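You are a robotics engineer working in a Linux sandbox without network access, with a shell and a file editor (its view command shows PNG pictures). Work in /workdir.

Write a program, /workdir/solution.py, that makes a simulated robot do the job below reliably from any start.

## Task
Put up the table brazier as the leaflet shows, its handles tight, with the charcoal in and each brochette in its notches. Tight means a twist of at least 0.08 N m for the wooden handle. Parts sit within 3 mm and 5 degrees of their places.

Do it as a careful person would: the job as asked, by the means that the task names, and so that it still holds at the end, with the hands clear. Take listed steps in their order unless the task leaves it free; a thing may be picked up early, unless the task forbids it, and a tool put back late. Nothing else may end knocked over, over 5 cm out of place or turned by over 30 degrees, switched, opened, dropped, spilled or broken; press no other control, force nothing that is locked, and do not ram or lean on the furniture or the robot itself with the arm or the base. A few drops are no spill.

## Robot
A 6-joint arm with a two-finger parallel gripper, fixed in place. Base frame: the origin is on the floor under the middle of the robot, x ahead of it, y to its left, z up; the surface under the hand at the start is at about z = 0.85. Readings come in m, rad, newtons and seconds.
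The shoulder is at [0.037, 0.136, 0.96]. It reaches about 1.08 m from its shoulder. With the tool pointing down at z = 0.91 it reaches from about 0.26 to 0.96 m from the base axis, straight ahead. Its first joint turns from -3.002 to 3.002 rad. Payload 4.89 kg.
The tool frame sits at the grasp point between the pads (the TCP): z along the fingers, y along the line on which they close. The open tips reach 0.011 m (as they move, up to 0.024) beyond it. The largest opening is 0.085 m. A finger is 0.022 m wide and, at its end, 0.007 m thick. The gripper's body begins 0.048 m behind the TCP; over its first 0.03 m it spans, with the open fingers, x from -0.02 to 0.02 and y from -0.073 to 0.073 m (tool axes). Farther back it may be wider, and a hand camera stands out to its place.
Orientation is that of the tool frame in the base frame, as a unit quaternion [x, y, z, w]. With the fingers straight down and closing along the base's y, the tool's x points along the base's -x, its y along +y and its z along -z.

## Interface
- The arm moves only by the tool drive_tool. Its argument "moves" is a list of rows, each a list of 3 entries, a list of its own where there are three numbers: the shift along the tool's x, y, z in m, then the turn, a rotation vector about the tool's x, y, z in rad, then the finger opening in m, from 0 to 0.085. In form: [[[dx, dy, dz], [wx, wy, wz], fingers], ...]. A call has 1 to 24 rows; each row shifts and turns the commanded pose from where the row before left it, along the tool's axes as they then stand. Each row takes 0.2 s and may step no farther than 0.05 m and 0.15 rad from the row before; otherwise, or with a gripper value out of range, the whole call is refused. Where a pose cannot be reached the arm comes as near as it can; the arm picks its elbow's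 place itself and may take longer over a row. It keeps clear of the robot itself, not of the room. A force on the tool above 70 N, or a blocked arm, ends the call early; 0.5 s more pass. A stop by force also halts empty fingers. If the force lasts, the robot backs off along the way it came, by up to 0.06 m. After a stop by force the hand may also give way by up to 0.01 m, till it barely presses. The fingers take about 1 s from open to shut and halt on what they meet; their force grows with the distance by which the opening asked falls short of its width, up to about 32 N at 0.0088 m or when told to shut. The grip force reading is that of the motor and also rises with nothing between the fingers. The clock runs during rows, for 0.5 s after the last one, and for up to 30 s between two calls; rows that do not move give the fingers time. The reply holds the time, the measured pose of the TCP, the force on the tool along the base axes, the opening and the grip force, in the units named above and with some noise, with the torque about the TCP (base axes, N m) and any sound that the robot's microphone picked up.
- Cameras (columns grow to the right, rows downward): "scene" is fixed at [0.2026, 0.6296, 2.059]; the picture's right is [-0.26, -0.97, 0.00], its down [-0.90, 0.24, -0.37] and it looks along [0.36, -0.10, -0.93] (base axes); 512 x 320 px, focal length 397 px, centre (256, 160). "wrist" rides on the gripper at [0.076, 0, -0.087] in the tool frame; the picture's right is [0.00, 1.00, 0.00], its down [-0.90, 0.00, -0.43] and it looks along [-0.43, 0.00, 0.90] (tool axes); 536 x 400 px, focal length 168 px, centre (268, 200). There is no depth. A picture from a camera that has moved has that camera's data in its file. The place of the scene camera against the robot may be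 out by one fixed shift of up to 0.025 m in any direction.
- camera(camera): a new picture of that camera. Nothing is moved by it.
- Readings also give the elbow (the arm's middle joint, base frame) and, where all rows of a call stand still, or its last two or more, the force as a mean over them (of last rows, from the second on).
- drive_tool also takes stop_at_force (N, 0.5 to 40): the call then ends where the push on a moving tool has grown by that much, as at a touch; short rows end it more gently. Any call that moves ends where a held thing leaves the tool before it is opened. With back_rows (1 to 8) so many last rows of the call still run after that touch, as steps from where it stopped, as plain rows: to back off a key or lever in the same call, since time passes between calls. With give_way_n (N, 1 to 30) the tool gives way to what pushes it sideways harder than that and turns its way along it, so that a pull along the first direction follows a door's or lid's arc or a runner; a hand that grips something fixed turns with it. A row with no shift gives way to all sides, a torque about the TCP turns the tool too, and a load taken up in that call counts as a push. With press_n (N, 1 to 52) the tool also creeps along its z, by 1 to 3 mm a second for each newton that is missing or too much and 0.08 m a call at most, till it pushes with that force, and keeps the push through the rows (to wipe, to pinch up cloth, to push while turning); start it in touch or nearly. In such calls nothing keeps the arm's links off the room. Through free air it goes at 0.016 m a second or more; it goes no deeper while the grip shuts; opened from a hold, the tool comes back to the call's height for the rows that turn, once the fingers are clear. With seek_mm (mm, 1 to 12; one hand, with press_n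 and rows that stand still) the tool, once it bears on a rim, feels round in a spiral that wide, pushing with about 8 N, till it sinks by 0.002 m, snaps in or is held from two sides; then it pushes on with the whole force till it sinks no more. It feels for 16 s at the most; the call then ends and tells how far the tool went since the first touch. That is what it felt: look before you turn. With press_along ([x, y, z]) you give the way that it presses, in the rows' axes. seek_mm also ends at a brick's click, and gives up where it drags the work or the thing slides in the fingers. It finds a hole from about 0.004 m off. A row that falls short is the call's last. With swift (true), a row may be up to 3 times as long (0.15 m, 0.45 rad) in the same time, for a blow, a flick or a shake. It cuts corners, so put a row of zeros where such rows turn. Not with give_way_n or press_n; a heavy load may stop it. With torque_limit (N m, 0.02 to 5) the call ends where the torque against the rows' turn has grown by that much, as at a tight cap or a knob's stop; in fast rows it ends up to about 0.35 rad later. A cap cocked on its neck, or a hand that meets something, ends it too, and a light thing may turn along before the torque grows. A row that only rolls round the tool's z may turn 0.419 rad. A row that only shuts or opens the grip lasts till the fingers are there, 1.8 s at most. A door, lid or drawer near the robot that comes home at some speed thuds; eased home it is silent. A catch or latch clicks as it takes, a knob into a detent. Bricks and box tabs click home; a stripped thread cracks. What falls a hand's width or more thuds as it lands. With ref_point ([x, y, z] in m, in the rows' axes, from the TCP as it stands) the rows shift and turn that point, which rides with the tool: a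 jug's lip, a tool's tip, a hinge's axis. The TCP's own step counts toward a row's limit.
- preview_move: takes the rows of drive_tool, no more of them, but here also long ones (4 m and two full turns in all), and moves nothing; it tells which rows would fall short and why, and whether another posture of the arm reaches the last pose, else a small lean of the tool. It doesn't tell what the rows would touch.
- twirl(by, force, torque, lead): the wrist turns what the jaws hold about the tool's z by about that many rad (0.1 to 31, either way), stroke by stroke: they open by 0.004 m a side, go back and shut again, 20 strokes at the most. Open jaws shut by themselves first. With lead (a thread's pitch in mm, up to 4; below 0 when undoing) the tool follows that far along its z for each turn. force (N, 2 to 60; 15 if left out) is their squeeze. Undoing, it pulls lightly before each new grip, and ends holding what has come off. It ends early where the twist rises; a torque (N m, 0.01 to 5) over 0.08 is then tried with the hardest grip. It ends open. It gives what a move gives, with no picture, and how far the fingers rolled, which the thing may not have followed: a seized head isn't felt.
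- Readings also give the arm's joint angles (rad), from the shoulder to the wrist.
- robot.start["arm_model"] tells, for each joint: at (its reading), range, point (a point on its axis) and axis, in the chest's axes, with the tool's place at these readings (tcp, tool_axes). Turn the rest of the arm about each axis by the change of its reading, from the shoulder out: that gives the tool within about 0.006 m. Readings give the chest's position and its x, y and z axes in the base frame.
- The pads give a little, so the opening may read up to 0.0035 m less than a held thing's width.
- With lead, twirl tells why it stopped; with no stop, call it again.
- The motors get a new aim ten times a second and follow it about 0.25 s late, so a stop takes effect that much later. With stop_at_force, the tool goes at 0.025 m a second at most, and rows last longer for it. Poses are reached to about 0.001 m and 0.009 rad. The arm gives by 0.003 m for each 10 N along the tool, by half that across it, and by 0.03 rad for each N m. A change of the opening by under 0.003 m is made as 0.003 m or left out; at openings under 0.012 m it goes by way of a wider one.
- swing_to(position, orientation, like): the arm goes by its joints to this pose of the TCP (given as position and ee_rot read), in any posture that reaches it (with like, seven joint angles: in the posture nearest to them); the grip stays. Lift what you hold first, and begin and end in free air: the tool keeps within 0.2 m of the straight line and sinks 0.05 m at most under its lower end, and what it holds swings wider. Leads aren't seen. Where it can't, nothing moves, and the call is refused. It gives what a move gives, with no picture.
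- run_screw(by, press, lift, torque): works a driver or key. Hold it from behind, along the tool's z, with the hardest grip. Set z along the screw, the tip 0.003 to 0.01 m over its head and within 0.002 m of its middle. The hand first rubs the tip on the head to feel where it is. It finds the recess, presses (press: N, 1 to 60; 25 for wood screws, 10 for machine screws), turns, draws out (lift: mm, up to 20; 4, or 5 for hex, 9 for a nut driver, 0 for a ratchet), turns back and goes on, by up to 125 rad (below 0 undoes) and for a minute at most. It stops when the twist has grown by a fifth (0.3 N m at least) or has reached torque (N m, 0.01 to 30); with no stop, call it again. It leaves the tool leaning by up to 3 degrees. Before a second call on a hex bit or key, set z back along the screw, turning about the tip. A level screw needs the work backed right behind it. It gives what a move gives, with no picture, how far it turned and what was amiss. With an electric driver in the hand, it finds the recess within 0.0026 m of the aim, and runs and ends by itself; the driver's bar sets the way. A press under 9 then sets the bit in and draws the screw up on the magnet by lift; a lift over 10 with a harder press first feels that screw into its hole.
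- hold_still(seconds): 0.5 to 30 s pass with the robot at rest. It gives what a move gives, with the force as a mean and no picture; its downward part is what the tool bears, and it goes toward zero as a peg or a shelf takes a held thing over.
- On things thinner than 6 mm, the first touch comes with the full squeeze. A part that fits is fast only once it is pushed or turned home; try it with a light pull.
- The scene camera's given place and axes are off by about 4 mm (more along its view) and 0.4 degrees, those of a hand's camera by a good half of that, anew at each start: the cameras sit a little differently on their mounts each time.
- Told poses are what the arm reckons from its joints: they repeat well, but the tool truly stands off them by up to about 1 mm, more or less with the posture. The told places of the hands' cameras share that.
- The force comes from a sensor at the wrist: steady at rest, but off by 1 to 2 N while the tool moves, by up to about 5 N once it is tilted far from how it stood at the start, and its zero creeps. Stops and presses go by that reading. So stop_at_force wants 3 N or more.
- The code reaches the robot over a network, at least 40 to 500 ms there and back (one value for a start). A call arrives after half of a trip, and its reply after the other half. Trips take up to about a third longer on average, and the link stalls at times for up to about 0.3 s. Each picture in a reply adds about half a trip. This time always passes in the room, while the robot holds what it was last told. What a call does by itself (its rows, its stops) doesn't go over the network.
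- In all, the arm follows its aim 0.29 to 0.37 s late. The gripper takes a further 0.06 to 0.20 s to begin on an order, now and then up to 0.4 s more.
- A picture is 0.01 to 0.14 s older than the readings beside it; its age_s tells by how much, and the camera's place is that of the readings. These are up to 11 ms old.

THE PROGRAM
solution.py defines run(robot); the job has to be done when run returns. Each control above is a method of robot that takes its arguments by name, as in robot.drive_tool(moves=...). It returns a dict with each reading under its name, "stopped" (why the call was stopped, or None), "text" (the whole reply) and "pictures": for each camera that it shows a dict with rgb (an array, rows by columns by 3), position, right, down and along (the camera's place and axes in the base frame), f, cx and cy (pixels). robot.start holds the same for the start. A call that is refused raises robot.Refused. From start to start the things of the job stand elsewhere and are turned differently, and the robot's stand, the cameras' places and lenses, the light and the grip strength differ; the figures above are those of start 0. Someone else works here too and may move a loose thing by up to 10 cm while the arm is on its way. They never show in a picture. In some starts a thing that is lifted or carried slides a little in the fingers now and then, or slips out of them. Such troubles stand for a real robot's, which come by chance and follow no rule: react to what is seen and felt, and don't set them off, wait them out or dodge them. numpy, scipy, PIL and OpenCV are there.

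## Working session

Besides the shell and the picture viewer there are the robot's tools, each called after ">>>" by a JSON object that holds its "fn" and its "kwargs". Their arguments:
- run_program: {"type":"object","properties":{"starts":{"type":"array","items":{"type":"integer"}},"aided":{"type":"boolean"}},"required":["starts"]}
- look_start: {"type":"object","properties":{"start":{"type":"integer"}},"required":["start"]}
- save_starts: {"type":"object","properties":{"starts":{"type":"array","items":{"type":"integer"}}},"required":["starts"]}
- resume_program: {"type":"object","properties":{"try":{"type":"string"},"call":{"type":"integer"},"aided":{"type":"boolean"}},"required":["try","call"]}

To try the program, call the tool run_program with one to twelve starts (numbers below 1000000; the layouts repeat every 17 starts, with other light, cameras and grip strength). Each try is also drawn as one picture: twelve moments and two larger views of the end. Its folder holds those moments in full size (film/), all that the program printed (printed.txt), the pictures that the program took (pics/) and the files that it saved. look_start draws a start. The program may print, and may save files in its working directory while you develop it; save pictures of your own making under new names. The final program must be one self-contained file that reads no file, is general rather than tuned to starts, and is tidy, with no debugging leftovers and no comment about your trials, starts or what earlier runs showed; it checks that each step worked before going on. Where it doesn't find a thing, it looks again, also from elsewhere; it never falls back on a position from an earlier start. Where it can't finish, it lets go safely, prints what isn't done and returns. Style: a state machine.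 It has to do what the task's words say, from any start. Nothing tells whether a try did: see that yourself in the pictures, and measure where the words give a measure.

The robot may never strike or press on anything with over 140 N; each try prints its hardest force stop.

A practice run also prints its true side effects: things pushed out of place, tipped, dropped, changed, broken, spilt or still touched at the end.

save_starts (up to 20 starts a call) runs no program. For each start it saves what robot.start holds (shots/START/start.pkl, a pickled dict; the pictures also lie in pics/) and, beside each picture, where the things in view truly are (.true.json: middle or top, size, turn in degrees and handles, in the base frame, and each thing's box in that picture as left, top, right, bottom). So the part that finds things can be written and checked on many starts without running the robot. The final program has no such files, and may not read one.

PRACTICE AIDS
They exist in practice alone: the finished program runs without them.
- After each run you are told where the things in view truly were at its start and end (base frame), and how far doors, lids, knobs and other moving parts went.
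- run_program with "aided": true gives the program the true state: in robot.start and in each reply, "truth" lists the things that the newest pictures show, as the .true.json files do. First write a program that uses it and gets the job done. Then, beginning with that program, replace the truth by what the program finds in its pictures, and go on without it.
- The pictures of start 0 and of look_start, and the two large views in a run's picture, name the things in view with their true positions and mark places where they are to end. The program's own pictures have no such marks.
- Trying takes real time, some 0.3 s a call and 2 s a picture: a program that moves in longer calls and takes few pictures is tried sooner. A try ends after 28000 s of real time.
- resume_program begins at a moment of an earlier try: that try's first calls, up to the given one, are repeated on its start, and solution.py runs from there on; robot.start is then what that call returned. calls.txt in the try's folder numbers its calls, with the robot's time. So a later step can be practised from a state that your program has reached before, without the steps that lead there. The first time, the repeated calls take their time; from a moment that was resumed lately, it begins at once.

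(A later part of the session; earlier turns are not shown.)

```bash
cd /workdir; cat src/90_job.py
```

```text
# ---------------------------------------------------------------- the job

FREE_STRIDE, LADEN_STRIDE, NEAR_STRIDE = 0.045, 0.028, 0.008
TOUCH = 4  # newtons
TWIST = 0.2  # newton metres
PITCH = 1.25  # millimetres
MOST_OFFSET, MOST_TILT = 2.6 * MM, 4.3 * DEG  # of a part in its place
MOST_SETBACKS, MOST_PLANS, MOST_DRAGS = 14, 28, 6  # for any one step
SURVEYS = (((-0.13, 0.04), (-0.42, -0.21, 0, 0.22, 0.46), 0.26, 0),
           ((-0.25, -0.08, 0.1), (-0.5, -0.3, -0.1, 0.1, 0.3, 0.52), 0.22, 2.6),
           ((-0.22, -0.04, 0.13), (-0.45, -0.27, -0.09, 0.09, 0.27, 0.45), 0.2, -1.5))


class Setback(Exception):
    """Something did not go as planned."""


class Lost(Setback):
    """A part is not where it should be."""


class Cornered(Setback):
    """A part lies where the fingers cannot get round it."""


State = enum.Enum("State", "LOCATE CALIBRATE SURVEY CHOOSE SEARCH EXAMINE DRAG PICK CARRY SET TIGHTEN RELEASE "
                           "CHECK RECOVER REVIEW FINISH DONE")


class Job:
    """The state machine; each state has a method of its name that returns the next state."""

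    def __init__(self, robot):
        self.robot = robot
        self.arm = Arm(robot)
        self.home = self.arm.tool
        self.site = None
        self.step = None
        self.part = None
        self.plan = None
        self.taken = None
        self.hold = None
        self.views = []
        self.failed = []
        self.doubted = []
        self.reviews = {FIRST_BROCHETTE: (CHARCOAL, END, NOTCHED_SIDE), None: BROCHETTES}
        self.setbacks = collections.Counter()
        self.plans = collections.Counter()
        self.drags = collections.Counter()

    # ------------------------------------------------------------ moving and looking

    def route(self):
        if self.hold is None:
            return Route(self.arm.chain, self.site.room(), self.arm.opening)
        return Route(self.arm.chain, self.site.room(self.part), self.arm.width, Thing(self.part.shape, self.hold))

    def planner(self):
        return Planner(self.arm.chain, self.site.room(self.part), self.part.kind, self.failed)

    def move(self, path, stride, **options):
        if not self.arm.follow(path, stride, **options):
            raise Setback(f"the arm did not get through ({self.arm.reply['stopped'] or 'out of reach'})")

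    def travel(self, tools):
        """Goes round everything to the first of the tool poses that can be reached; tells if there was one."""
        route = self.route()
        legs = next(filter(None, (route.plan(self.arm.aim, tool) for tool in tools)), [])
        for leg in legs:
            self.move(leg, FREE_STRIDE if self.hold is None else LADEN_STRIDE)
        return bool(legs)

    def look_at(self, points, distance, earlier=(), yaw=None):
        """A list with a view of the points from a new side, or an empty one if there is no way to get it."""
        eyes = [view.eye for view in earlier]
        tools = viewpoints(self.route(), self.arm.opening, self.arm.aim, points, distance, eyes, yaw)
        return [self.arm.look()] if self.travel(itertools.islice(tools, 8)) else []

    def look_over(self, at, xs, ys, distance=0.26, yaw=0):
        """Views from above of patches of the table, along the axes of a pose on the board."""
        patches = [grid(at @ shift(x, y, 0.01), (-0.08, 0.08), (-0.12, 0.12), 0.04)
                   for k, x in enumerate(xs) for y in ys[::(-1) ** k]]
        views = [view for patch in patches for view in self.look_at(patch, distance, yaw=yaw)]
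        if not views:
            raise Setback("there is no view of that part of the table")
        return views

    def study(self, part, earlier=()):
        """Two close views of a part, each from a new side."""
        points = carry(part.pose, part.shape.skin)
        views = []
        for _ in range(2):
            views += self.look_at(points[::max(1, len(points) // 60)], 0.135 + 0.35 * part.shape.radius, [*earlier, *views])
        if not views:
            raise Setback(f"there is no view of the {part.kind.name}")
        return views

    # ------------------------------------------------------------ getting to know the work place

    def locate(self):
        """Finds the board in the scene picture, then the frame with the hand camera."""
        self.arm.grip(WIDE_OPEN)
        scene = View(self.robot.camera(camera="scene")["pictures"]["scene"])
        guesses = board_guesses(scene)[:3]
        self.site = Site(guesses[self.setbacks[None] % len(guesses)][1])
        self.views = self.look_over(self.site.board.pose, (-0.03,), (-0.08, 0.08))
        if not self.site.find_frame(self.views, 0.06):
            raise Setback("the frame is not to be seen")
        return State.CALIBRATE

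    def calibrate(self):
        """Fits the frame and the camera's mount together; a touch on the frame's floor gives the height."""
        arm, frame, views = self.arm, self.site.frame, self.views
        for y, yaw in ((-0.07, 0), (-0.07, 2.2), (0.07, 0.4), (0.07, -1.8)):
            views += self.look_at(grid(frame.pose @ shift(0, y, 0.002), (-0.05, 0.05), (-0.08, 0.08), 0.02), 0.17, yaw=yaw)
        self.site.lay(fit(FRAME, frame.pose, views, (), belief(10, (0.02, 0.02, 3)), recalibrate=True))
        arm.grip(0.03)
        touch = frame.pose @ shift(-0.02, -0.02, fingertip(arm.opening)) @ DOWNWARD
        if not self.travel([raised(touch, 0.015)]) or arm.feel(raised(touch, -0.015), TOUCH, 1 * MM):
            raise Setback("the frame's floor was not felt")
        rise = arm.tool[2, 3] - fingertip(arm.width) - frame.pose[2, 3]
        self.move([raised(touch, 0.05)], LADEN_STRIDE)
        for view in views:
            view.camera = view.camera @ inverse(CAMERA_MOUNT) @ shift(z=-rise) @ CAMERA_MOUNT
        firmness = belief((10, 10, 0.05), (0.02, 0.02, 3))
        self.site.lay(fit(FRAME, raised(frame.pose, rise), views, (), firmness, recalibrate=True))
        arm.correction = inverse(views[0].told) @ views[0].camera
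        return State.SURVEY

    def survey(self):
        """Looks over the whole board and the table round it for the loose parts, each time from elsewhere."""
        site = self.site
        self.arm.grip(WIDE_OPEN)
        xs, ys, distance, yaw = SURVEYS[site.surveys % len(SURVEYS)]
        views = self.look_over(site.board.pose, xs, ys, distance, yaw)
        site.surveys += 1
        site.take_white(views)
        site.track(views)
        site.audit(views)
        for kind in KINDS:
            site.find(kind, views, grid(site.board.pose, (-0.36, 0.24), (-0.62, 0.68), 4 * MM))
        return State.CHOOSE

    def search(self):
        """Looks for a part round where it was last, and else all over the table."""
        site, lost = self.site, self.part
        if lost is None:
            return State.SURVEY
        site.parts.remove(lost)
        self.part = None
        self.arm.grip(WIDE_OPEN)
        around = pose((*lost.middle[:2], site.board.pose[2, 3]), site.board.pose[:3, :3])
        views = self.look_over(around, (-0.07, 0.07), (-0.08, 0.08), 0.22)
        site.track(views)
        site.find(lost.kind, views, grid(around, (-0.17, 0.17), (-0.17, 0.17), 4 * MM))
        return State.SURVEY if site.missing(lost.kind) else State.CHOOSE

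    # ------------------------------------------------------------ one part after the other

    def choose(self):
        """Takes the first step that is not done, and the handiest part for it."""
        self.step = next(iter(self.site.undone()), None)
        if self.step in self.reviews:
            return State.REVIEW
        if self.step is None:
            return State.FINISH
        seat, kind = self.site.seat(self.step), STEPS[self.step].kind

        def effort(part):
            distance, (x, y, z) = part.misfit(seat)[0], carry(inverse(self.site.frame.pose), part.middle)
            in_the_way = abs(x) < 0.075 and abs(y) < 0.18 and z > 0
            return distance > 0.025, not in_the_way, part.setbacks, part.tilt(seat) > 0.3, distance

        self.part = min((part for part in self.site.parts if part.kind is kind and part.step is None), key=effort, default=None)
        if self.part is None:
            raise Lost(f"one {kind.name} is missing")
        return State.EXAMINE

    def examine(self):
        """Measures how the part lies and plans what to do with it."""
        part = self.part
        self.plans[self.step] += 1
        if self.plans[self.step] > MOST_PLANS:
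            return State.FINISH
        self.views = self.study(part)
        self.site.track(self.views)
        seat = self.site.seat(self.step)
        if self.site.measure(part, self.views, seat if part.misfit(seat)[0] < 6 * MM else None) < LEAST_MERIT:
            raise Lost(f"the {part.kind.name} is not where it was")
        planner = self.planner()
        if planner.room.cover(carry(part.pose, part.shape.skin)) and self.drags[self.step] < MOST_DRAGS:
            raise Cornered(f"the {part.kind.name} lies under something")
        self.plan = planner.plan(part.pose, seat, part.kind.rests)
        if self.plan.cost == np.inf:
            self.plan = planner.spill(part.pose)
        if self.plan.cost == np.inf:
            raise Cornered(f"there is no way to take the {part.kind.name}")
        return State.PICK

    def drag(self):
        """Presses lightly on the part with the shut fingers and slides it to where there is more room."""
        arm, site, part = self.arm, self.site, self.part
        self.drags[self.step] += 1
        drags = self.planner().drags(part.pose, functools.partial(site.slides, part))
        drags = list(itertools.islice(drags, 1 + 2 * (self.drags[self.step] // 3)))
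        if not drags:
            self.drags[self.step] = MOST_DRAGS
            raise Setback(f"there is no way to shift the {part.kind.name}")
        tool, way = drags[-1]
        arm.grip(0)
        if not self.travel([raised(tool, APPROACH)]) or arm.feel(raised(tool, -10 * MM), TOUCH):
            raise Setback(f"the fingers do not get onto the {part.kind.name}")
        start = arm.tool[:3, 3]
        arm.follow([pose(way) @ arm.aim], 3 * MM, press_n=5)
        way, room = (arm.tool[:3, 3] - start) * (1, 1, 0), site.room(part)
        starts = [room.settle(part.shape, pose(share * way) @ part.pose) for share in (0.93, 0.7, 0.45, 0.2)] + [part.pose]
        part.pose = starts[0]
        self.move([raised(arm.tool, APPROACH)], NEAR_STRIDE)
        arm.grip(0.04)
        part.pose = site.refine(part.kind, starts, self.study(part), site.things(part), room)[1]
        return State.EXAMINE

    def pick(self):
        """Comes up to the part, makes sure that it is still there, grips it and lifts it."""
        arm, part, grasp, stand = self.arm, self.part, self.plan.grasp, self.plan.pick
        part.pose = stand.at
        arm.grip(stand.opening)
        if not self.travel([backed_off(stand.tool)]):
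            raise Setback(f"there is no way to the {part.kind.name}")
        if not self.site.confirm(part, arm.look(), self.views):
            raise Setback(f"the {part.kind.name} has been moved")
        tool = part.pose @ grasp.reach
        self.move([backed_off(tool, 0.8 * APPROACH), tool], 3 * MM, stop_at_force=7)
        arm.trim(tool)
        self.hold = self.taken = nudge(between(arm.tool, tool) * (1, 0, 1, 0, 1, 0)) @ inverse(grasp.tool)
        arm.grip(max(grasp.width - part.kind.squeeze, 0))
        if grasp.tip is not None:
            self.move([part.pose @ grasp.tip @ grasp.tool], 3 * MM)
        self.check_grip()
        if part.kind is KNOB and self.site.on_stud(part):
            arm.twirl(by=-28, lead=-PITCH)
            arm.grip(0)
        self.move([raised(arm.aim, stand.lift + 6 * MM)], NEAR_STRIDE)
        return State.CARRY

    def holding(self):
        width = self.plan.grasp.width
        return max(width - 4.5 * MM, self.arm.opening + 1.2 * MM) < self.arm.width < width + 2.5 * MM

    def check_grip(self):
        if not self.holding():
            raise Setback(f"the {self.part.kind.name} is not in the fingers")

    def sight(self):
        """Looks at the part in the fingers and corrects the hold; returns where the part has to go."""
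        self.check_grip()
        site, view, place = self.site, self.arm.look(), self.plan.place.at
        self.hold = site.held(self.part, self.taken, self.arm.width, view)
        self.part.pose = self.arm.tool @ self.hold
        return site.drift(site.bearer(self.step)[0], view) @ place if self.plan.final else place

    def carry(self):
        """Brings the part over its place."""
        self.sight()
        place = self.plan.place
        if not self.travel([raised(place.at, place.lift + 10 * MM) @ inverse(self.hold)]):
            raise Setback(f"there is no way to carry the {self.part.kind.name}")
        return State.SET

    def lower(self, target):
        """Lines the held part up over the target and lowers it till it rests; returns how high it stays."""
        arm, seated = self.arm, target @ inverse(self.hold)
        self.move([raised(seated, self.plan.place.lift)], NEAR_STRIDE)
        arm.trim(raised(seated, self.plan.place.lift))
        if arm.feel(raised(arm.aim, seated[2, 3] + 10 * MM - arm.tool[2, 3]), TOUCH, 3 * MM):
            arm.trim(raised(seated, 10 * MM))
        beyond = 1.5 * MM if self.part.kind.round else 8 * MM
        arm.feel(raised(arm.aim, seated[2, 3] - beyond - arm.tool[2, 3]), TOUCH, 1 * MM)
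        self.check_grip()
        return arm.tool[2, 3] - seated[2, 3]

    def set(self):
        """Sets the part down; if it catches on the way, lifts it and looks at it again."""
        arm, part = self.arm, self.part
        for _ in range(3):
            target = self.sight()
            height = self.lower(target)
            if height < part.kind.snag or not self.plan.final:
                part.pose = target if self.plan.final else self.site.room(part).settle(part.shape, target)
                return State.TIGHTEN if part.kind is KNOB and self.plan.final else State.RELEASE
            self.move([raised(arm.aim, self.plan.place.lift + 10 * MM - height)], NEAR_STRIDE)
        raise Setback(f"the {part.kind.name} does not go into its place")

    def tighten(self):
        """Screws the handle down until its twist holds."""
        arm = self.arm
        for _ in range(3):
            arm.twirl(by=25, torque=TWIST, lead=PITCH)
            if "torque asked" in (arm.reply["stopped"] or ""):
                return State.RELEASE
        self.hold = None
        raise Setback("the handle does not get tight")

    def release(self):
        """Opens the fingers and draws them back."""
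        arm = self.arm
        arm.grip(max(self.plan.place.opening, arm.opening))
        self.hold = None
        self.move([backed_off(arm.aim)], NEAR_STRIDE)
        return State.CHECK if self.plan.final else State.EXAMINE

    def check(self):
        """Looks whether the part has stayed in its place; a doubt is settled by more views."""
        site, part, views = self.site, self.part, []
        bearer = site.bearer(self.step)[0]
        for least in (SURE_MERIT, LEAST_MERIT):
            views += site.register(self.study(part, views))
            if bearer is not site.frame:
                site.follow(bearer, views)
            merit = site.measure(part, views, site.seat(self.step))
            distance, angle = part.misfit(site.seat(self.step))
            leeway = MOST_OFFSET if part in self.doubted else min(part.kind.leeway + 0.3 * MM * part.setbacks, MOST_OFFSET)
            if merit > least and distance < leeway and angle < MOST_TILT:
                part.step, self.failed = self.step, []
                return State.CHOOSE
        if merit < LEAST_MERIT:
            raise Lost(f"the {part.kind.name} is gone from its place")
        raise Setback(f"the {part.kind.name} is off its place by {distance / MM:.1f} mm and {angle / DEG:.1f} degrees")

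    # ------------------------------------------------------------ trouble, and the end

    def setback(self, state, trouble):
        """Counts a setback and picks the state that deals with it."""
        if state is State.FINISH:
            return State.DONE
        self.setbacks[self.step] += 1
        if self.part:
            self.part.setbacks += 1
        if state in (State.PICK, State.CARRY, State.SET):
            self.failed.append(self.plan)
        if self.setbacks[self.step] > MOST_SETBACKS:
            return State.FINISH
        if self.step is None:
            return State.LOCATE if state is State.CALIBRATE else state
        return {Lost: State.SEARCH, Cornered: State.DRAG}.get(type(trouble), State.RECOVER)

    def recover(self):
        """Parks what the hand still holds on the table, or else gets the hand clear."""
        arm, part = self.arm, self.part
        if self.hold is not None and self.holding():
            parking = self.planner().parking(self.plan)
            if parking.cost < np.inf:
                self.plan = parking
                self.move([raised(arm.aim, 0.02)], NEAR_STRIDE)
                return State.CARRY
            self.put_down()
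        dropped = self.hold is not None
        if dropped:
            part.pose = arm.tool @ self.hold
            arm.grip(self.plan.pick.opening)
            self.hold = None
        self.withdraw()
        if dropped:
            return State.SEARCH
        return State.CHOOSE if self.setbacks[self.step] % 3 else State.SURVEY

    def put_down(self):
        """Lowers what is held where it is, until it rests."""
        points = carry(self.arm.tool @ self.hold, self.part.shape.skin)
        self.arm.feel(raised(self.arm.aim, -self.site.room(self.part).above(points).min() - 1 * MM), TOUCH, 3 * MM)

    def withdraw(self):
        """Draws the hand back if it is close to anything."""
        if self.site.room().clearance(carry(self.arm.tool, hand(self.arm.width).skin)) < 12 * MM:
            self.arm.follow([backed_off(self.arm.aim)], NEAR_STRIDE)

    def review(self):
        """Looks over the brazier before the brochettes cover it, and at the end; what seems to have
        moved is checked anew."""
        site = self.site
        self.arm.grip(WIDE_OPEN)
        views = site.register(self.look_over(site.frame.pose, (-0.06, 0.03), (-0.07, 0.07), 0.2))
        for part in site.parts:
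            if part.kind in self.reviews[self.step] and part.step is not None and part not in self.doubted:
                seat = site.seat(part.step)
                merit = site.measure(part, views, seat)
                distance, angle = part.misfit(seat)
                if merit < LEAST_MERIT or distance > MOST_OFFSET or angle > MOST_TILT:
                    self.doubted.append(part)
                    self.part, self.step, part.step = part, part.step, None
                    return State.CHECK
        del self.reviews[self.step]
        return State.CHOOSE

    def finish(self):
        """Lets go, takes the hand away and tells what is not done."""
        if self.hold is not None:
            self.put_down()
            self.arm.grip(self.plan.place.opening)
            self.hold = None
        undone = self.site.undone() if self.site else range(len(STEPS))
        print("not done: " + ", ".join(STEPS[step].kind.name for step in undone) if undone else "the brazier is put up")
        if self.site:
            self.withdraw()
            self.travel([raised(self.arm.aim, 0.08), self.home])
        return State.DONE


def run(robot):
    job = Job(robot)
    state = State.LOCATE
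    while state is not State.DONE:
        try:
            state = getattr(job, state.name.lower())()
        except (Setback, robot.Refused, np.linalg.LinAlgError) as trouble:
            print(f"{state.name.lower()}: {trouble}")
            state = job.setback(state, trouble)
```

```bash
cd /workdir; cat src/80_plan.py src/60_arm.py
```

```text
# ---------------------------------------------------------------- choosing grasps

APPROACH = 0.036
STEEPEST = 1.1
Stand = collections.namedtuple("Stand", "cost at tool opening lift")
Plan = collections.namedtuple("Plan", "cost grasp pick place final")
NO_STAND = Stand(np.inf, None, None, None, None)
NO_PLAN = Plan(np.inf, None, None, None, False)


def backed_off(tool, distance=APPROACH):
    return tool @ shift(z=-distance)


def alike(first, second):
    """Whether two poses of the tool put the fingers in about the same places."""
    steps = [between(first @ spin, second) for spin in spins(2)]
    return any(norm(step[:3]) < 12 * MM and norm(step[3:]) < 12 * DEG for step in steps)


def tightness(clearance):
    """The cost of working at this clearance."""
    millimetres = np.asarray(clearance) / MM
    return np.where(millimetres >= 0, np.interp(millimetres, (0, 1.5, 4, 8), (8, 4, 1.2, 0)), np.inf)


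class Access:
    """How the open hand can come to the grasps on a part that lies at one pose, and rise from there."""

    TAKING = ((14 * MM, 0), (8 * MM, 0.5), (5 * MM, 1.8))
    SETTING = ((8 * MM, 0),)

    def __init__(self, chain, room, kind, at, taking, shunned):
        self.chain, self.room, self.kind, self.shunned = chain, room, kind, shunned
        self.slacks = self.TAKING if taking else self.SETTING
        self.stands = {}
        self.poses = at @ np.array(kind.twins)
        self.tools = self.poses[:, None] @ np.array([grasp.reach if taking else grasp.tool for grasp in kind.grasps])
        heights = np.arange(14, 75, 3) * MM
        free = room.clearance(carry(at, kind.shape.skin) + heights[:, None, None] * EZ) >= (2.5 if taking else 8) * MM
        self.lift = heights[free.argmax() if free.any() else -1]
        slants = np.arccos(np.clip(-self.tools[..., 2, 2], -1, 1))
        self.leanings = np.where(slants < STEEPEST, slants + 3 * np.abs(self.tools[..., 2, 1]), np.inf)
        self.bounds = np.full_like(self.leanings, np.inf)
        widths = np.array([grasp.width for grasp in kind.grasps])
        for width, (slack, cost) in itertools.product(set(widths), self.slacks):
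            index = np.isfinite(self.leanings) & (widths == width)
            costs = self.leanings[index] + cost + self.crowding(self.tools[index], width + slack, "corners")
            self.bounds[index] = np.minimum(self.bounds[index], costs)

    def crowding(self, tools, opening, detail):
        """The cost of having the hand at these poses; its tips may come closer to things than the rest of it."""
        points = getattr(hand(opening), detail)
        tips = points[:, 2] > fingertip(opening) - 6 * MM
        points = points @ np.swapaxes(tools[..., :3, :3], -1, -2) + tools[..., None, :3, 3]
        lowest = self.room.clearance(points[..., tips, :])
        clearance = np.minimum(lowest + 2.5 * MM, self.room.clearance(points[..., ~tips, :]))
        return np.where(lowest > 0.6 * MM, tightness(clearance), np.inf)

    def rate(self, twin, index):
        """The best stand for one grasp with the part one way round; its cost is infinite if there is none."""
        tool, grasp = self.tools[twin, index], self.kind.grasps[index]
        postures = [self.chain.solve(at, 0.14) for at in (tool, backed_off(tool), raised(tool, self.lift + 10 * MM))]
        if any(posture is None for posture in postures) or np.ptp(postures, axis=0)[5] > 1:
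            return NO_STAND
        cost = self.leanings[twin, index] + 0.3 * abs(postures[0][5]) + 4 * max(0.45 - min(p[2] for p in postures), 0)
        cost += 1.5 * sum(alike(tool, other) for other in self.shunned)
        way = np.array([backed_off(tool, share * APPROACH) for share in (0, 0.3, 0.65, 1)])
        body = tightness(self.room.clearance(self.chain.body(postures[0])) - 2 * MM)
        options = [Stand(cost + extra + max(body, *self.crowding(way, grasp.width + slack, "skin")),
                         self.poses[twin], tool, max(grasp.width + slack, 13 * MM), self.lift)
                   for slack, extra in (self.slacks if grasp.tip is None else self.slacks[:1])]
        return min(options, key=lambda option: option.cost)

    def stand(self, index):
        """The best stand for one grasp, whichever way round the part may be."""
        if index not in self.stands:
            best = NO_STAND
            for twin in np.argsort(self.bounds[:, index]):
                if self.bounds[twin, index] >= best.cost:
                    break
                best = min(best, self.rate(twin, index), key=lambda option: option.cost)
            self.stands[index] = best
        return self.stands[index]


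class Planner:
    """Chooses how to take a part and how to set it down, in a room that holds everything else."""

    def __init__(self, chain, room, kind, failed=()):
        self.chain = chain
        self.room = room
        self.kind = kind
        self.costs = np.array([grasp.cost + 0.5 * sum(grasp is plan.grasp for plan in failed) for grasp in kind.grasps])
        self.shunned = [plan.pick.tool for plan in failed]
        self.known = {}

    def access(self, at, taking):
        key = at.tobytes(), taking
            self.known[key] = Access(self.chain, self.room, self.kind, at, taking, self.shunned)

    def direct(self, at, target, final):
        """The cheapest plan that brings the part from its pose to the target in one go."""
        picks, places = self.access(at, True), self.access(target, False)
        costs = self.costs.copy()
        if final and self.kind is KNOB:
            costs[[angle_between(grasp.tool[:3, 2], -EZ) > 10 * DEG for grasp in self.kind.grasps]] = np.inf
        if abs(at[2, 1]) < math.cos(6 * DEG):
            costs[[grasp.tip is not None for grasp in self.kind.grasps]] = np.inf
        bounds = costs + picks.bounds.min(0) + places.bounds.min(0)
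        best = NO_PLAN
        for index in np.argsort(bounds):
            if bounds[index] >= best.cost:
                break
            if picks.stand(index).cost < np.inf:
                pick, place = picks.stand(index), places.stand(index)
                plan = Plan(costs[index] + pick.cost + place.cost, self.kind.grasps[index], pick, place, final)
                best = min(best, plan, key=lambda option: option.cost)
        return best

    def resting_places(self, rest, start, goal):
        """A few of a rest's places that are free, the least out of the way first."""
        places, taken = self.room.origin @ np.array(rest), np.zeros((0, 3))
        for place in places[np.argsort(norm(places[:, :3, 3] - start) + norm(places[:, :3, 3] - goal))]:
            if len(taken) < 8 and (norm(taken - place[:3, 3]) > 0.07).all():
                under = carry(place, self.kind.shape.skin)
                under[:, 2] = under[:, 2].min() + 6.1 * MM
                if self.room.clearance(under + 0.012 * AROUND).min() > 5.9 * MM:
                    taken = np.vstack([taken, place[:3, 3]])
                    yield place

    def plan(self, at, seat, rests):
        """A plan that seats the part, or else one that leaves it on the table in one of the rests, from where
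        it can be brought on by way of the rests before that one. Its cost is infinite if there is no way."""
        best = self.direct(at, seat, True)
        for count, rest in enumerate(rests):
            for place in self.resting_places(rest, at[:3, 3], seat[:3, 3]):
                if best.cost < 7 + count:
                    return best
                first = self.direct(at, place, False)
                if first.cost + 1.5 < best.cost:
                    cost = max(first.cost, self.plan(place, seat, rests[:count]).cost) + 1.5
                    best = min(best, first._replace(cost=cost), key=lambda option: option.cost)
        return best

    def spill(self, at):
        """A plan that only brings the part out into the open and lays it down there."""
        places = (place for spill in self.kind.spills
                  for place in itertools.islice(self.resting_places(spill, at[:3, 3], at[:3, 3]), 3))
        return min((self.direct(at, place, False) for place in places), key=lambda plan: plan.cost, default=NO_PLAN)

    def parking(self, plan):
        """The plan changed so that it leaves the part on the table, turned as it was to be set down."""
        index = next(k for k, grasp in enumerate(self.kind.grasps) if grasp is plan.grasp)
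        rest = on_table(self.kind.shape, pose(axes=(self.room.back @ plan.place.at)[:3, :3]))
        places = self.resting_places(rest, plan.pick.at[:3, 3], plan.place.at[:3, 3])
        place = min((self.access(at, False).stand(index) for at in places), key=lambda stand: stand.cost, default=NO_STAND)
        return plan._replace(cost=place.cost, place=place, final=False)

    def drags(self, at, slides):
        """Ways to drag the part to where it is easier to take, best first, each with a pose of the tool
        that puts the shut fingers on top of it."""
        shape, rated = self.kind.shape, []
        for spin in spins(36):
            for way in itertools.takewhile(slides, np.outer((0.022, 0.045, 0.08, 0.14), spin[:3, 0])):
                cover = self.room.cover(carry(at, shape.skin) + 0.9 * way)
                moved = self.room.settle(shape, pose(0.9 * way) @ at)
                cost = 25 + 10 * cover if cover else min(self.direct(moved, raised(moved, 0.05), False).cost, 25)
                rated.append((cost + 12 * norm(way) + 18 * way[0], way))
        points, middle = carry(at, shape.skin), carry(at, shape.middle)
        top = points[~Thing(shape, at).hides(middle + EZ, points + 0.5 * MM * EZ, 0)]
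        top = top[np.argsort(norm((top - middle)[:, :2]))][:48:3]
        tools = [pose(point) @ lean @ spin @ DOWNWARD @ shift(z=-fingertip(0))
                 for lean, point, spin in itertools.product(leans((15, 30), 6), top, spins(8))]
        for _, way in sorted(rated, key=lambda item: item[0]):
            for tool in tools:
                stops = [pose(share * way + 5 * MM * EZ) @ tool for share in (0, 0.3, 0.65, 1)] + [raised(tool, APPROACH)]
                if all(self.room.clearance(carry(stop, hand(0).skin)) > 2.5 * MM and self.chain.solve(stop) is not None
                       for stop in stops):
                    yield tool, way
                    break


# ---------------------------------------------------------------- the arm

class Chain:
    """The arm's kinematics, elbow up. A posture holds base, shoulder and elbow angles,
    then the pitch, roll and spin of the tool against the plane of the arm."""

    BALL = lathe([(1000, 0), (700, -700), (0, -1000)], sides=8)[:17]

    def __init__(self, start):
        model = start["arm_model"]
        points, axes = np.array(model["point"]), unit(model["axis"])
        side = axes[1]

        def length(first, second):
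            link = points[second] - points[first]
            return norm(link - (link @ side) * side)

        self.foot = points[0] + start["chest position"]
        self.upper, self.fore = length(1, 3), length(3, 4)
        self.sideways = (points[5] - points[0]) @ side
        self.wrist = (points[5] - points[6]) @ axes[5]
        self.flange = norm(model["tcp"] - points[5] + self.wrist * axes[5])
        self.last_spin = model["range"][6][1]

    def joints(self, posture):
        """Places of the elbow and of the three wrist joints, and the pose of the tool."""
        base, shoulder, elbow, pitch, roll, spin = posture
        plane = pose(self.foot) @ turn(EZ, base)
        first = self.upper * np.array([math.sin(shoulder), 0, math.cos(shoulder)])
        second = first + self.fore * np.array([math.sin(shoulder + elbow), 0, math.cos(shoulder + elbow)])
        third = second + self.sideways * EY
        head = plane @ pose(third) @ turn(EY, pitch) @ shift(x=self.wrist)
        tool = head @ turn(EX, roll) @ turn(EZ, spin) @ DOWNWARD @ shift(z=self.flange)
        return np.vstack([carry(plane, [first, second, third]), head[:3, 3]]), tool

    def tool(self, posture):
        return self.joints(posture)[1]

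    def solve(self, tool, spare=0.2):
        """The posture that puts the tool at this pose, or None. The elbow has to be bent by the spare angle,
        and the wrist has to keep a third of that from its limits."""
        x, y, z = tool[:3, 3] - self.flange * tool[:3, 2] - self.foot
        radius = math.hypot(x, y)
        if radius < 0.3:
            return None
        base = math.atan2(y, x) - math.asin(self.sideways / radius)
        axes = (turn(EZ, -base) @ tool @ DOWNWARD)[:3, :3]
        pitch, roll = math.atan2(axes[0, 2], axes[2, 2]), -math.asin(np.clip(axes[1, 2], -1, 1))
        spin = math.atan2(axes[1, 0], axes[1, 1])
        out = math.sqrt(radius ** 2 - self.sideways ** 2) - self.wrist * math.cos(pitch)
        up = z + self.wrist * math.sin(pitch)
        bend = (out ** 2 + up ** 2 - self.upper ** 2 - self.fore ** 2) / (2 * self.upper * self.fore)
        if not -0.85 < bend < math.cos(spare) or abs(spin) > self.last_spin - spare / 3 or abs(roll) > 1.25:
            return None
        elbow = math.acos(bend)
        shoulder = math.atan2(out, up) - math.atan2(self.fore * math.sin(elbow), self.upper + self.fore * bend)
        return np.array([base, shoulder, elbow, pitch, roll, spin]) if shoulder + elbow - pitch > spare / 3 - 1.1 else None

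    def body(self, posture):
        """Points on the underside of the forearm and the wrist."""
        (elbow, first, second, third), tool = self.joints(posture)
        centres = [first + share * (elbow - first) for share in (0, 0.15, 0.3, 0.5)]
        centres += [(first + second) / 2, second, second + 0.3 * (second - third), third, third - 0.04 * tool[:3, 2]]
        return (np.array(centres)[:, None] + 0.052 * self.BALL).reshape(-1, 3)


class Arm:
    """Drives the robot along poses and keeps its latest readings."""

    MOST_ROWS = 24
    LEAST_STEP = np.repeat((1 * MM, 0.5 * DEG), 3)

    def __init__(self, robot):
        self.robot = robot
        self.chain = Chain(robot.start)
        self.read(robot.start)
        self.aim = self.tool
        self.opening = min(self.width, WIDE_OPEN)
        self.correction = HOME

    def read(self, reply):
        self.reply = reply
        self.tool = pose(reply["position"], Rotation.from_quat(reply["ee_rot"]).as_matrix())
        self.width = reply["width"]
        self.force = np.array(reply.get("mean force", reply["ft_force"]))

    def drive(self, poses, **options):
        """Runs one row for each pose; tells whether the call went through to its end."""
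        steps = [between(a, b) for a, b in zip([self.aim] + poses, poses)]
        rows = [[step[:3].tolist(), step[3:].tolist(), float(self.opening)] for step in steps]
        self.read(self.robot.drive_tool(moves=rows, **options))
        error = between(poses[-1], self.tool)
        arrived = not self.reply["stopped"] and norm(error[:3]) < 5 * MM and norm(error[3:]) < 0.05
        travelled = norm(np.sum(steps, axis=0)[:3]) > 0.06
        self.aim = blend(poses[-1], self.tool, 0.3 * travelled) if arrived else self.tool
        return arrived

    def follow(self, path, stride, **options):
        """Goes through the poses in rows of the stride at most, starting and stopping gently."""
        path = [self.aim] + list(path)
        steps = np.array([between(a, b) for a, b in zip(path, path[1:])])
        costs = np.maximum(norm(steps[:, :3]) / stride, norm(steps[:, 3:]) / min(4.5 * stride, 0.14))
        marks = np.r_[0, np.cumsum(costs + 1e-6)]
        calls = math.ceil(marks[-1] / (self.MOST_ROWS - 4))
        count = math.ceil(marks[-1] / calls) + 4
        ease = np.cumsum(np.minimum(np.minimum(np.arange(1, count + 1), np.arange(count, 0, -1)), 3))
        for call in range(calls):
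            places = np.interp((call + ease / ease[-1]) / calls * marks[-1], marks, np.arange(len(path)))
            starts = np.minimum(places.astype(int), len(path) - 2)
            if not self.drive([blend(path[k], path[k + 1], at - k) for k, at in zip(starts, places)], **options):
                return False
        return True

    def trim(self, goal):
        """Takes out what the readings show is left between the tool and the goal, in the arm's least steps."""
        for _ in range(2):
            step = np.trunc(between(self.tool, goal) / self.LEAST_STEP * 1.7).clip(-1, 1) * self.LEAST_STEP
            if step.any():
                self.drive([self.aim @ nudge(step)])

    def feel(self, goal, force, stride=2 * MM):
        """Goes slowly to the goal; tells whether it got there without a touch."""
        return self.follow([goal], stride, stop_at_force=force)

    def grip(self, opening):
        """Sets the fingers and waits for them."""
        if abs(opening - self.opening) > 0.5 * MM:
            self.opening = float(np.clip(opening, 0, WIDE_OPEN))
            self.drive([self.aim] * 3)

    def twirl(self, **options):
        """Turns what the fingers hold; they end open."""
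        self.read(self.robot.twirl(**options))
        self.aim, self.opening = self.tool, self.width

    def look(self):
        picture = self.robot.camera(camera="wrist")["pictures"]["wrist"]
        return View(picture, self.correction, Thing(hand(self.width, whole=False), self.tool))


class Route:
    """Finds ways for the hand, and for what it holds, through a room."""

    MARGIN = 11 * MM

    def __init__(self, chain, room, opening, load=None):
        self.chain = chain
        self.room = room
        self.points = hand(opening).skin
        if load is not None:
            self.points = np.vstack([self.points, carry(load.pose, load.shape.skin)])
        self.droop = np.outer((np.arange(len(self.points)) >= len(hand(opening).skin)) * norm(self.points), -0.06 * EZ)

    def clearance(self, posture):
        points = carry(self.chain.tool(posture), self.points) + self.droop
        return self.room.clearance(np.vstack([points, self.chain.body(posture)]))

    def straight(self, start, goal):
        """Postures along the straight line between two poses of the tool, or None."""
        step = between(start, goal)
        count = 1 + int(max(norm(step[:3]) / (6 * MM), norm(step[3:]) / 0.04))
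        postures = [self.chain.solve(start @ nudge(step * k / count), min(0.02 * k, 0.1)) for k in range(count + 1)]
        if any(posture is None for posture in postures) or np.abs(np.diff(postures, axis=0)).max() > 1:
            return None
        return postures

    @staticmethod
    def swing(start, goal):
        count = 2 + int(np.abs(goal - start) @ (0.8, 0.8, 0.5, 0.25, 0.25, 0.12) / (14 * MM))
        return list(np.linspace(start, goal, count))

    def exits(self, posture, retreat):
        """Ways up from a posture, each with its length and its legs. They draw in toward the robot where
        the reach ends, and go on level, away from the back of the table, by the retreat."""
        tool = self.chain.tool(posture)
        inward = unit((self.chain.foot - tool[:3, 3]) * (1, 1, 0))
        yield 0, [[posture]]
        for height in (0.025, 0.05, 0.08, 0.12, 0.17, 0.25):
            ways = (self.straight(tool, pose(height * (EZ + share * inward)) @ tool) for share in (0, 0.2, 0.4, 0.7, 1.2))
            for way in itertools.islice(filter(None, ways), 1):
                yield height, [way]
                top = self.chain.tool(way[-1])
                level = retreat and self.straight(top, shift(-retreat) @ top)
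                if level:
                    yield height + retreat, [way, level]

    def plan(self, start, goal):
        """Legs of tool poses that lead from the start to the goal clear of everything, or None."""
        inward = unit(self.chain.foot - start[:3, 3])
        starts = (self.chain.solve(pose(k * 2 * MM * inward) @ start, 0.02) for k in sorted(range(-30, 15), key=abs))
        ends = [next((posture for posture in starts if posture is not None), None), self.chain.solve(goal, 0.02)]
        if any(posture is None for posture in ends):
            return None
        return self.search(ends, 0.2, 0) or self.search(ends, 0.04, 0.09)

    def search(self, ends, widening, retreat):
        """Tries ever higher ways; the clearance at either end has to widen to the margin at the given rate."""
        tools = [self.chain.tool(posture) for posture in ends]
        slack = [min(self.clearance(posture), self.MARGIN) - 1.6 * MM for posture in ends]

        def clear(legs):
            postures = [posture for leg in legs for posture in leg]
            for posture in postures[1::3] + postures[2::3] + postures[::3]:
                away = [norm(self.chain.tool(posture)[:2, 3] - end[:2, 3]) for end in tools]
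                if self.clearance(posture) < min(self.MARGIN, *(room + widening * far for room, far in zip(slack, away))):
                    return False
            return True

        ups, downs = ([way for way in self.exits(posture, retreat) if clear(way[1])] for posture in ends)
        for (_, up), (_, down) in sorted(itertools.product(ups, downs), key=lambda pair: pair[0][0] + pair[1][0]):
            first, last = up[-1][-1], down[-1][-1]
            for bends in ([], [(0, -0.15, 0.15, 0, 0, 0)], [(0, -0.45, 0.55, 0, 0, 0)]):
                stops = [first, *((first + last) / 2 + bend for bend in bends), last]
                swings = [self.swing(a, b) for a, b in zip(stops, stops[1:])]
                if all(self.chain.solve(self.chain.tool(stop), 0.01) is not None for stop in stops[1:-1]) and clear(swings):
                    legs = up + swings + [leg[::-1] for leg in down[::-1]]
                    return [[self.chain.tool(posture) for posture in leg[1:]] for leg in legs if len(leg) > 1]
        return None
```

```bash
cd /workdir; cat src/40_kinds.py src/50_room.py
```

```text
# ---------------------------------------------------------------- kinds of parts

# Colours as ranges of log(red / green), log(blue / green) and log(green), each less that of the table.
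ANY = (-9, 9)
STEEL = ((-0.15, 0.08), (-0.07, 0.22), ANY)
SOOT = ((-0.08, 0.08), (-0.07, 0.14), (-9, -0.5))
RUST = ((0.13, 0.34), (-0.3, 0.02), (-9, -0.45))
ENAMEL = ((-9, -0.06), (-0.45, 0.05), ANY)
WOOD = ((0.17, 0.37), (-0.55, -0.22), ANY)
MINCE = ((0.35, 9), (-0.2, 0.05), ANY)
POULTRY = ((0.0, 0.37), (-9, -0.43), (-0.55, 9))
PEPPER = ((-9, -0.22), (-9, -0.33), ANY)

LYING = turn(EY, 90 * DEG)
TOP_TO_ROBOT = turn(EY, -90 * DEG)
ALONGSIDE = turn(EZ, 90 * DEG)
FLAT = turn(EX, 90 * DEG)
UPENDED = shift(z=60 * MM) @ DOWNWARD  # of a plate

# The tool's pose against the part when it holds it, and when it has come up to it. These differ
# only where the part is pinched askew and tips up as it is lifted; tip is then that turn.
Grasp = collections.namedtuple("Grasp", "tool reach width cost tip")


@dataclasses.dataclass(eq=False)
class Kind:
    """What is known about one kind of part."""

    name: str
    count: int
    shape: Shape
    paint: list                 # points in it, each lot with the colour that shows there
    attitudes: list             # ways in which it may be found lying or standing
    awry: list                  # and ways in which it may lean on other things
    twins: list                 # turns that leave it looking the same
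    grasps: list
    homes: tuple = ()           # its holders on the board
    rivals: tuple = ()          # small moves that a fit to its edges may fail to make
    rests: tuple = ()           # lists of places to set it down for a new grip, the handiest list first
    spills: tuple = ()          # more such lists, of places where it is only left to fall flat
    round: bool = False
    credit: float = 1.0         # how much a match of its edges means; long straight ones match by chance
    squeeze: float = WIDE_OPEN  # by how much less than its width the fingers are asked to open
    snag: float = 11 * MM       # stopped this far above its seat, it has caught on something
    leeway: float = 2.4 * MM    # how far off its seat it may be left


def attitudes(rest, period=0, step=1):
    return [turn(EZ, yaw * DEG) @ rest for yaw in np.arange(0, max(period, step), step)]


def tilted(rest, step, pitches, rolls=(0,)):
    return [at for pitch, roll in itertools.product(pitches, rolls)
            for at in attitudes(turn(EY, pitch * DEG) @ turn(EX, roll * DEG) @ rest, 360, step)]


def pinches(bite, width, leans, cost=0.0):
    """Grasps whose lowest fingertip corner stands at the bite's origin. The fingers come down the bite's
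    z and close along its y; they lean about that line, with the camera on either side."""
    tip = fingertip(width)
    for lean in leans:
        for side, half_turn in itertools.product((1, -1) if lean else (1,), spins(2)):
            angle = side * lean * DEG
            corner = carry(turn(EY, angle), (-side * PAD_HALF_WIDTH, 0, 0))
            tool = shift(-corner[0] * 0.7 * min(lean / 30, 1), 0, -corner[2]) @ turn(EY, angle) @ shift(z=-tip)
            yield Grasp(bite @ tool @ half_turn, bite @ tool @ half_turn, width, cost + lean / 30, None)


def spot(x, y, z, yaw=0):
    """A pose from millimetres and degrees."""
    return shift(x * MM, y * MM, z * MM) @ turn(EZ, yaw * DEG)


def from_above(x, y, z):
    return spot(x, y, z) @ DOWNWARD


def from_side(z, depth):
    """A bite square to the axis of a round part, reaching past that axis by the depth."""
    return shift(z=z * MM) @ inverse(LYING) @ from_above(0, 0, -depth)


def on_table(shape, attitude, gap=0.0):
    """Places on the table in front of the board."""
    height = gap - BOARD_THICKNESS - carry(attitude, shape.corners)[:, 2].min()
    return [shift(x * MM, y * MM, height) @ attitude for x in range(-290, -160, 40) for y in range(-440, 441, 40)]


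def pan_grasps():
    for x in (0, -20, 20, -40, 40):
        yield from pinches(from_above(x, 41, 5.5), 3 * MM, (0, 10, 20, 30, 40), abs(x) / 40)
    for y in (0, -20, 20):
        yield from pinches(from_above(103.5, y, 5.5) @ turn(EZ, 90 * DEG), 3 * MM, (0, 15, 30, 40), 3 + abs(y) / 40)


def grate_grasps():
    yield from pinches(from_above(0, 0, 10.5), 4 * MM, (0, 10, 20, 30, 40))


def briquette_grasps():
    yield from pinches(from_above(0, 0, -3.5), 28 * MM, (0, 10, 20, 32, 45, 58))
    yield from pinches(from_above(0, 0, 2.5), 28 * MM, (0, 15), 2.5)
    yield from pinches(from_above(0, 0, -7), 28 * MM, (35, 45, 55), 2)
    for z, (depth, cost) in itertools.product((0, 5), ((6, 1), (3, 2.5))):
        yield from pinches(from_side(z, depth), 28 * MM, (0, 8, 15, 22, 30), cost + z / 4)
    for depth, cost in ((6, 2), (0, 2.5), (-4, 3.5)):
        yield from pinches(from_side(0, depth) @ ALONGSIDE, 21 * MM, (0, 15, 30, 45), cost)
    for yaw, width in ((10, 30.5), (22, 32.5), (35, 33), (50, 32.5), (62, 30.5)):
        for side in (1, -1):
            yield from pinches(from_side(0, 8) @ turn(EZ, side * yaw * DEG), width * MM, (0, 11, 22, 34, 46), 5)


def plate_grasps(offsets):
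    """By the faces if it stands or leans. A plate that lies about flat is taken by its edges, or, if its
    top edge juts out over that of the board, scooped up with one finger under it."""
    for x in offsets:
        cost, lying = abs(x) / 30, shift(x * MM, 0, 30 * MM) @ inverse(FLAT)
        yield from pinches(from_above(x, 0, 42), 3 * MM, (0, 10, 20, 30, 40), cost)
        yield from pinches(from_above(x, 0, 50), 3 * MM, (0, 20), cost + 4)
        yield from pinches(UPENDED @ from_above(x, 0, 48), 3 * MM, (0, 20), cost)
        for roll, depth in itertools.product(np.array((0, -5, 5, -10, 10, -16, 16)) * DEG, (2.2, 1.1, 0) * (abs(x) < 40)):
            bite = lying @ turn(EX, roll) @ from_above(0, 0, -depth - 30 * abs(math.sin(roll)))
            width = round(60 * math.cos(roll) + 3 * abs(math.sin(roll))) * MM
            yield from pinches(bite, width, (0,), cost + 12 * abs(roll) + 2 * (2.2 - depth))
    top, tip = np.array([0, 0, 60 * MM]), turn(EX, -35 * DEG)
    for grasp in pinches(from_above(0, 0, 52.5), 3 * MM, (0,)):
        reach = pose(top - carry(tip, top) + carry(tip, 6.1 * MM * EY) - 1 * MM * EZ) @ tip @ grasp.tool
        yield Grasp(grasp.tool, reach, 3 * MM, 0, tip)


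def handle_grasps():
    yield from pinches(from_above(0, 0, -2), 30 * MM, (0, 3, 6, 35, 45, 55))
    yield from pinches(DOWNWARD @ from_above(0, 0, -15), 30 * MM, (35, 45, 55), 2)
    for z, (depth, cost) in itertools.product((6, 12, 18, 0, -4), ((7, 1), (4, 2), (2.2, 4))):
        yield from pinches(from_side(z, depth), 30 * MM, (0, 15, 30), cost + abs(z - 6) / 6)
    for depth, cost in ((7, 3), (1.5, 3.5)):
        yield from pinches(from_side(-3, depth) @ ALONGSIDE, 46 * MM, (0, 15, 30), cost)


def brochette_grasps():
    for z, cost in ((-75, 0), (-86, 0.3), (-98, 0.8)):
        for depth, extra in ((7.5, 0), (4, 0.7)):
            yield from pinches(from_side(z, depth), 12 * MM, (0, 15, 30), cost + extra)


def brochette_kind(name, shape, colour):
    paint = [(box((0,), (0,), range(-34, 35, 17)), colour), (box((0,), (0,), (-104, -86, -68)), WOOD)]
    rack = tuple(spot(45.5, -252 - 39 * k, 16) @ LYING for k in range(6))
    rivals = [turn(spin[:3, 0], 9 * DEG) for spin in spins(4)] + [shift(z=z * MM) for z in (-12, 12)]
    return Kind(name, 2, shape, paint, attitudes(LYING, 360, 3), tilted(LYING, 4, range(-60, 61, 10)), spins(24),
                list(brochette_grasps()), homes=rack, rivals=tuple(rivals), rests=(on_table(shape, LYING),),
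                round=True, squeeze=4 * MM, leeway=1.8 * MM)


def plate_kind(name, shape, holders, offsets):
    end = shape.corners[:, 0].max() / MM
    paint = [(box(np.linspace(8 - end, end - 8, 6), (0,), (10, 36, 48)), ENAMEL)]
    standing_or_flat = attitudes(HOME, 180, 3) + attitudes(FLAT, 360, 4)
    awry = tilted(HOME, 660 // end, np.arange(-3, 4) * min(900 / end, 14), (15, 35, 55, 72, 90))
    rivals = [shift(x * MM) for x in (-38, -19, 19, 38)] + [turn(EX, lean * DEG) for lean in (-3.5, 3.5)] + [UPENDED]
    jutting = [spot(-78, y, 1.5, -90) @ FLAT for y in range(-400, 401, 40)]
    spills = [on_table(shape, ALONGSIDE @ turn(EX, roll * DEG), 3 * MM) for roll in (90, 78, 102, 45, -45, 135, -135)]
    return Kind(name, 2, shape, paint, standing_or_flat, awry, spins(2), list(plate_grasps(offsets)), homes=tuple(holders),
                rivals=tuple(rivals), rests=(jutting,), spills=tuple(spills), credit=0.8, squeeze=6 * MM)


TRAY_AWRY = tilted(HOME, 5, (0, 8, 16), (-20, 0, 20))
ASH_PAN = Kind("ash pan", 1, PAN, [(box((-85, -40, 0, 40, 85), (-25, 25), (3,)), STEEL)],
               attitudes(HOME, 180, 3), TRAY_AWRY, spins(2), list(pan_grasps()),
               rivals=tuple(pose(3 * MM * spin[:3, 0]) for spin in spins(4)), rests=(on_table(PAN, ALONGSIDE),),
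               leeway=1.5 * MM)
FIRE_GRATE = Kind("grate", 1, GRATE, [(box((-100, -68, -34, 0, 34, 68, 100), (-39, 0, 39), (4,)), RUST)],
                  attitudes(HOME, 180, 3), TRAY_AWRY, spins(2), list(grate_grasps()),
                  rests=(on_table(GRATE, ALONGSIDE),), leeway=1.2 * MM)
CHARCOAL = Kind("briquette", 6, BRIQUETTE, [(box((-6, 6), (-6, 6), (-4, 4)), SOOT)],
                attitudes(HOME) + attitudes(LYING, 180, 15), tilted(HOME, 20, (0, 30, 60, 90)),
                spins(24) + [spin @ DOWNWARD for spin in spins(24)], list(briquette_grasps()),
                rests=(on_table(BRIQUETTE, HOME), on_table(BRIQUETTE, TOP_TO_ROBOT)),
                round=True, squeeze=4.5 * MM, snag=2.2 * MM)
END = plate_kind("end plate", END_PLATE, [spot(-68, y, 0) for y in (-208, 208)], (0, -15, 15))
NOTCHED_SIDE = plate_kind("notched side", SIDE, [spot(100.5, y, 0, 90) for y in (-120, 120)], (0, -34, 34, -68, 68))
KNOB = Kind("handle", 2, HANDLE, [(box((-5, 5), (-5, 5), (-18, 12)), WOOD)],
            [HOME, DOWNWARD] + attitudes(LYING, 360, 12), tilted(LYING, 15, (-90, -55, -25, 0, 25, 55, 90)),
            spins(24), list(handle_grasps()), rests=(on_table(HANDLE, HOME), on_table(HANDLE, TOP_TO_ROBOT)), round=True)
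KEFTA = brochette_kind("kefta brochette", SAUSAGE, MINCE)
CHICKEN = brochette_kind("chicken brochette", CUBES, POULTRY)
PEPPERS = brochette_kind("pepper brochette", CUBES, PEPPER)
BROCHETTES = (KEFTA, PEPPERS, CHICKEN)
KINDS = (NOTCHED_SIDE, END, *BROCHETTES, FIRE_GRATE, ASH_PAN, CHARCOAL, KNOB)

# The leaflet's steps: a kind of part and its seat in the frame's axes.
Step = collections.namedtuple("Step", "kind seat")
STEPS = ([Step(ASH_PAN, spot(0, 0, 0, 90)), Step(FIRE_GRATE, spot(0, 0, 16, 90))]
         + [Step(CHARCOAL, spot(-y, x, 30.5)) for x, y in RINGS]
         + [Step(END, spot(0, y, 0)) for y in (115.5, -115.5)]
         + [Step(NOTCHED_SIDE, spot(x, 0, 0, 90)) for x in (50.5, -50.5)]
         + [Step(KNOB, spot(0, y, 26)) for y in (160, -160)]
         + [Step(kind, spot(0, y, 55.3) @ LYING)
            for kind, y in zip((KEFTA, CHICKEN, PEPPERS, PEPPERS, CHICKEN, KEFTA), NOTCHES)])
FIRST_BROCHETTE = len(STEPS) - len(NOTCHES)


class Part(Thing):
    """A loose part; step is the number of the step that it has been set in place for, if any."""

    def __init__(self, kind, at):
        super().__init__(kind.shape, at)
        self.kind = kind
        self.step = None
        self.setbacks = 0

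    def tilt(self, place):
        """The angle between the part's axis and that of a place."""
        return min(angle_between((self.pose @ twin)[:3, 2], place[:3, 2]) for twin in self.kind.twins)

    def misfit(self, place):
        """By how far and by what angle the part is off a place, whichever way round it may sit."""
        distance = norm(self.middle - carry(place, self.shape.middle))
        if self.kind.round:
            return distance, self.tilt(place)
        return distance, min(norm(between(self.pose @ twin, place)[3:]) for twin in self.kind.twins)


# ---------------------------------------------------------------- free space

class Room:
    """A height map of the table and the things on it, in the board's axes."""

    CELL = 1.5 * MM
    CORNER = np.array([-0.55, -0.9])
    CELLS = (667, 1200)
    GROWTH = (1, 1, 2, 4, 6)
    WIDEST = sum(GROWTH) * CELL

    def __init__(self, board, things):
        self.origin = board.pose
        self.back = inverse(board.pose)
        self.heights = np.full(self.CELLS, -BOARD_THICKNESS, np.float32)
        for thing in (board, *things):
            for solid in thing.shape.solids:
                self.add(carry(self.back @ thing.pose, solid))

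    def add(self, solid):
        low, high = self.cell(solid.min(0)), self.cell(solid.max(0)) + 1
        xs, ys = (self.CORNER[k] + np.arange(low[k], high[k], dtype=np.float32) * self.CELL for k in (0, 1))
        top, bottom = np.full((len(xs), len(ys)), solid[:, 2].max()), solid[:, 2].min()
        for a, b, c, d in np.unique(ConvexHull(solid).equations.round(6), axis=0):
            level = (0.4 * self.CELL * math.hypot(a, b) - a * xs[:, None] - b * ys - d) / math.copysign(max(abs(c), 1e-6), c)
            top, bottom = (np.minimum(top, level), bottom) if math.copysign(1, c) > 0 else (top, np.maximum(bottom, level))
        patch = self.heights[low[0]:high[0], low[1]:high[1]]
        patch[:] = np.where(top >= bottom - 1e-5, np.maximum(patch, top), patch)

    def cell(self, local):
        return np.clip(np.rint((local[..., :2] - self.CORNER) / self.CELL), 0, np.subtract(self.CELLS, 1)).astype(int)

    def grown(self):
        maps = [self.heights]
        for cells in self.GROWTH:
            maps.append(cv2.dilate(maps[-1], cv2.getStructuringElement(cv2.MORPH_ELLIPSE, (2 * cells + 1,) * 2)))
        return np.stack(maps, -1)

    def above(self, points):
        """How high each point stands over what lies under it."""
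        local = carry(self.back, points)
        cell = self.cell(local)
        return local[..., 2] - self.heights[cell[..., 0], cell[..., 1]]

    def cover(self, points):
        """The share of the points that lie low down and well under something broad."""
        low = carry(self.back, points)[:, 2] < FRAME_HEIGHT - 6 * MM
        return (low & (self.above(points + 4 * MM * AROUND).max(0) < -14 * MM)).mean()

    def ground(self, points):
        """The points dropped onto what is broad enough to bear a part; none on tall things."""
        local = carry(self.back, points)
        heights = cv2.morphologyEx(self.heights, cv2.MORPH_OPEN, np.ones((23, 23)))[tuple(self.cell(local).T)]
        return carry(self.origin, np.c_[local[:, :2], heights][heights < 0.06])

    def clearance(self, points):
        """The least distance of the points from anything in the map, up to WIDEST; below zero, inside."""
        local = carry(self.back, points)
        cell = self.cell(local)
        gaps = local[..., 2:] - self.grown[cell[..., 0], cell[..., 1]]
        return np.minimum(gaps, np.cumsum((0,) + self.GROWTH) * self.CELL).max(-1).min(-1)

    def in_sight(self, eye, points):
        shares = np.geomspace(0.03, 1, 40)[:, None, None]
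        return (self.above(points + shares * (eye - points)) > -1 * MM).all(0)

    def settle(self, shape, at):
        """The pose in which the shape comes to rest here, tipping over an edge if it must."""
        middle = carry(at, shape.middle)
        points = carry(at, shape.skin) - middle
        tilt = np.eye(3)
        for step in (12, 6, 3, 1.5):
            tilts = np.array([tilt] + [turn(spin[:3, 0], k * step * DEG)[:3, :3] @ tilt for spin in spins(8) for k in (1, 2)])
            needs = -self.above(points @ tilts.transpose(0, 2, 1) + middle).min(1)
            best = np.argmin(needs + 0.2 * MM * (np.arange(len(tilts)) > 0))
            tilt = tilts[best]
        return pose(middle + needs[best] * EZ, tilt) @ pose(-middle) @ at
```

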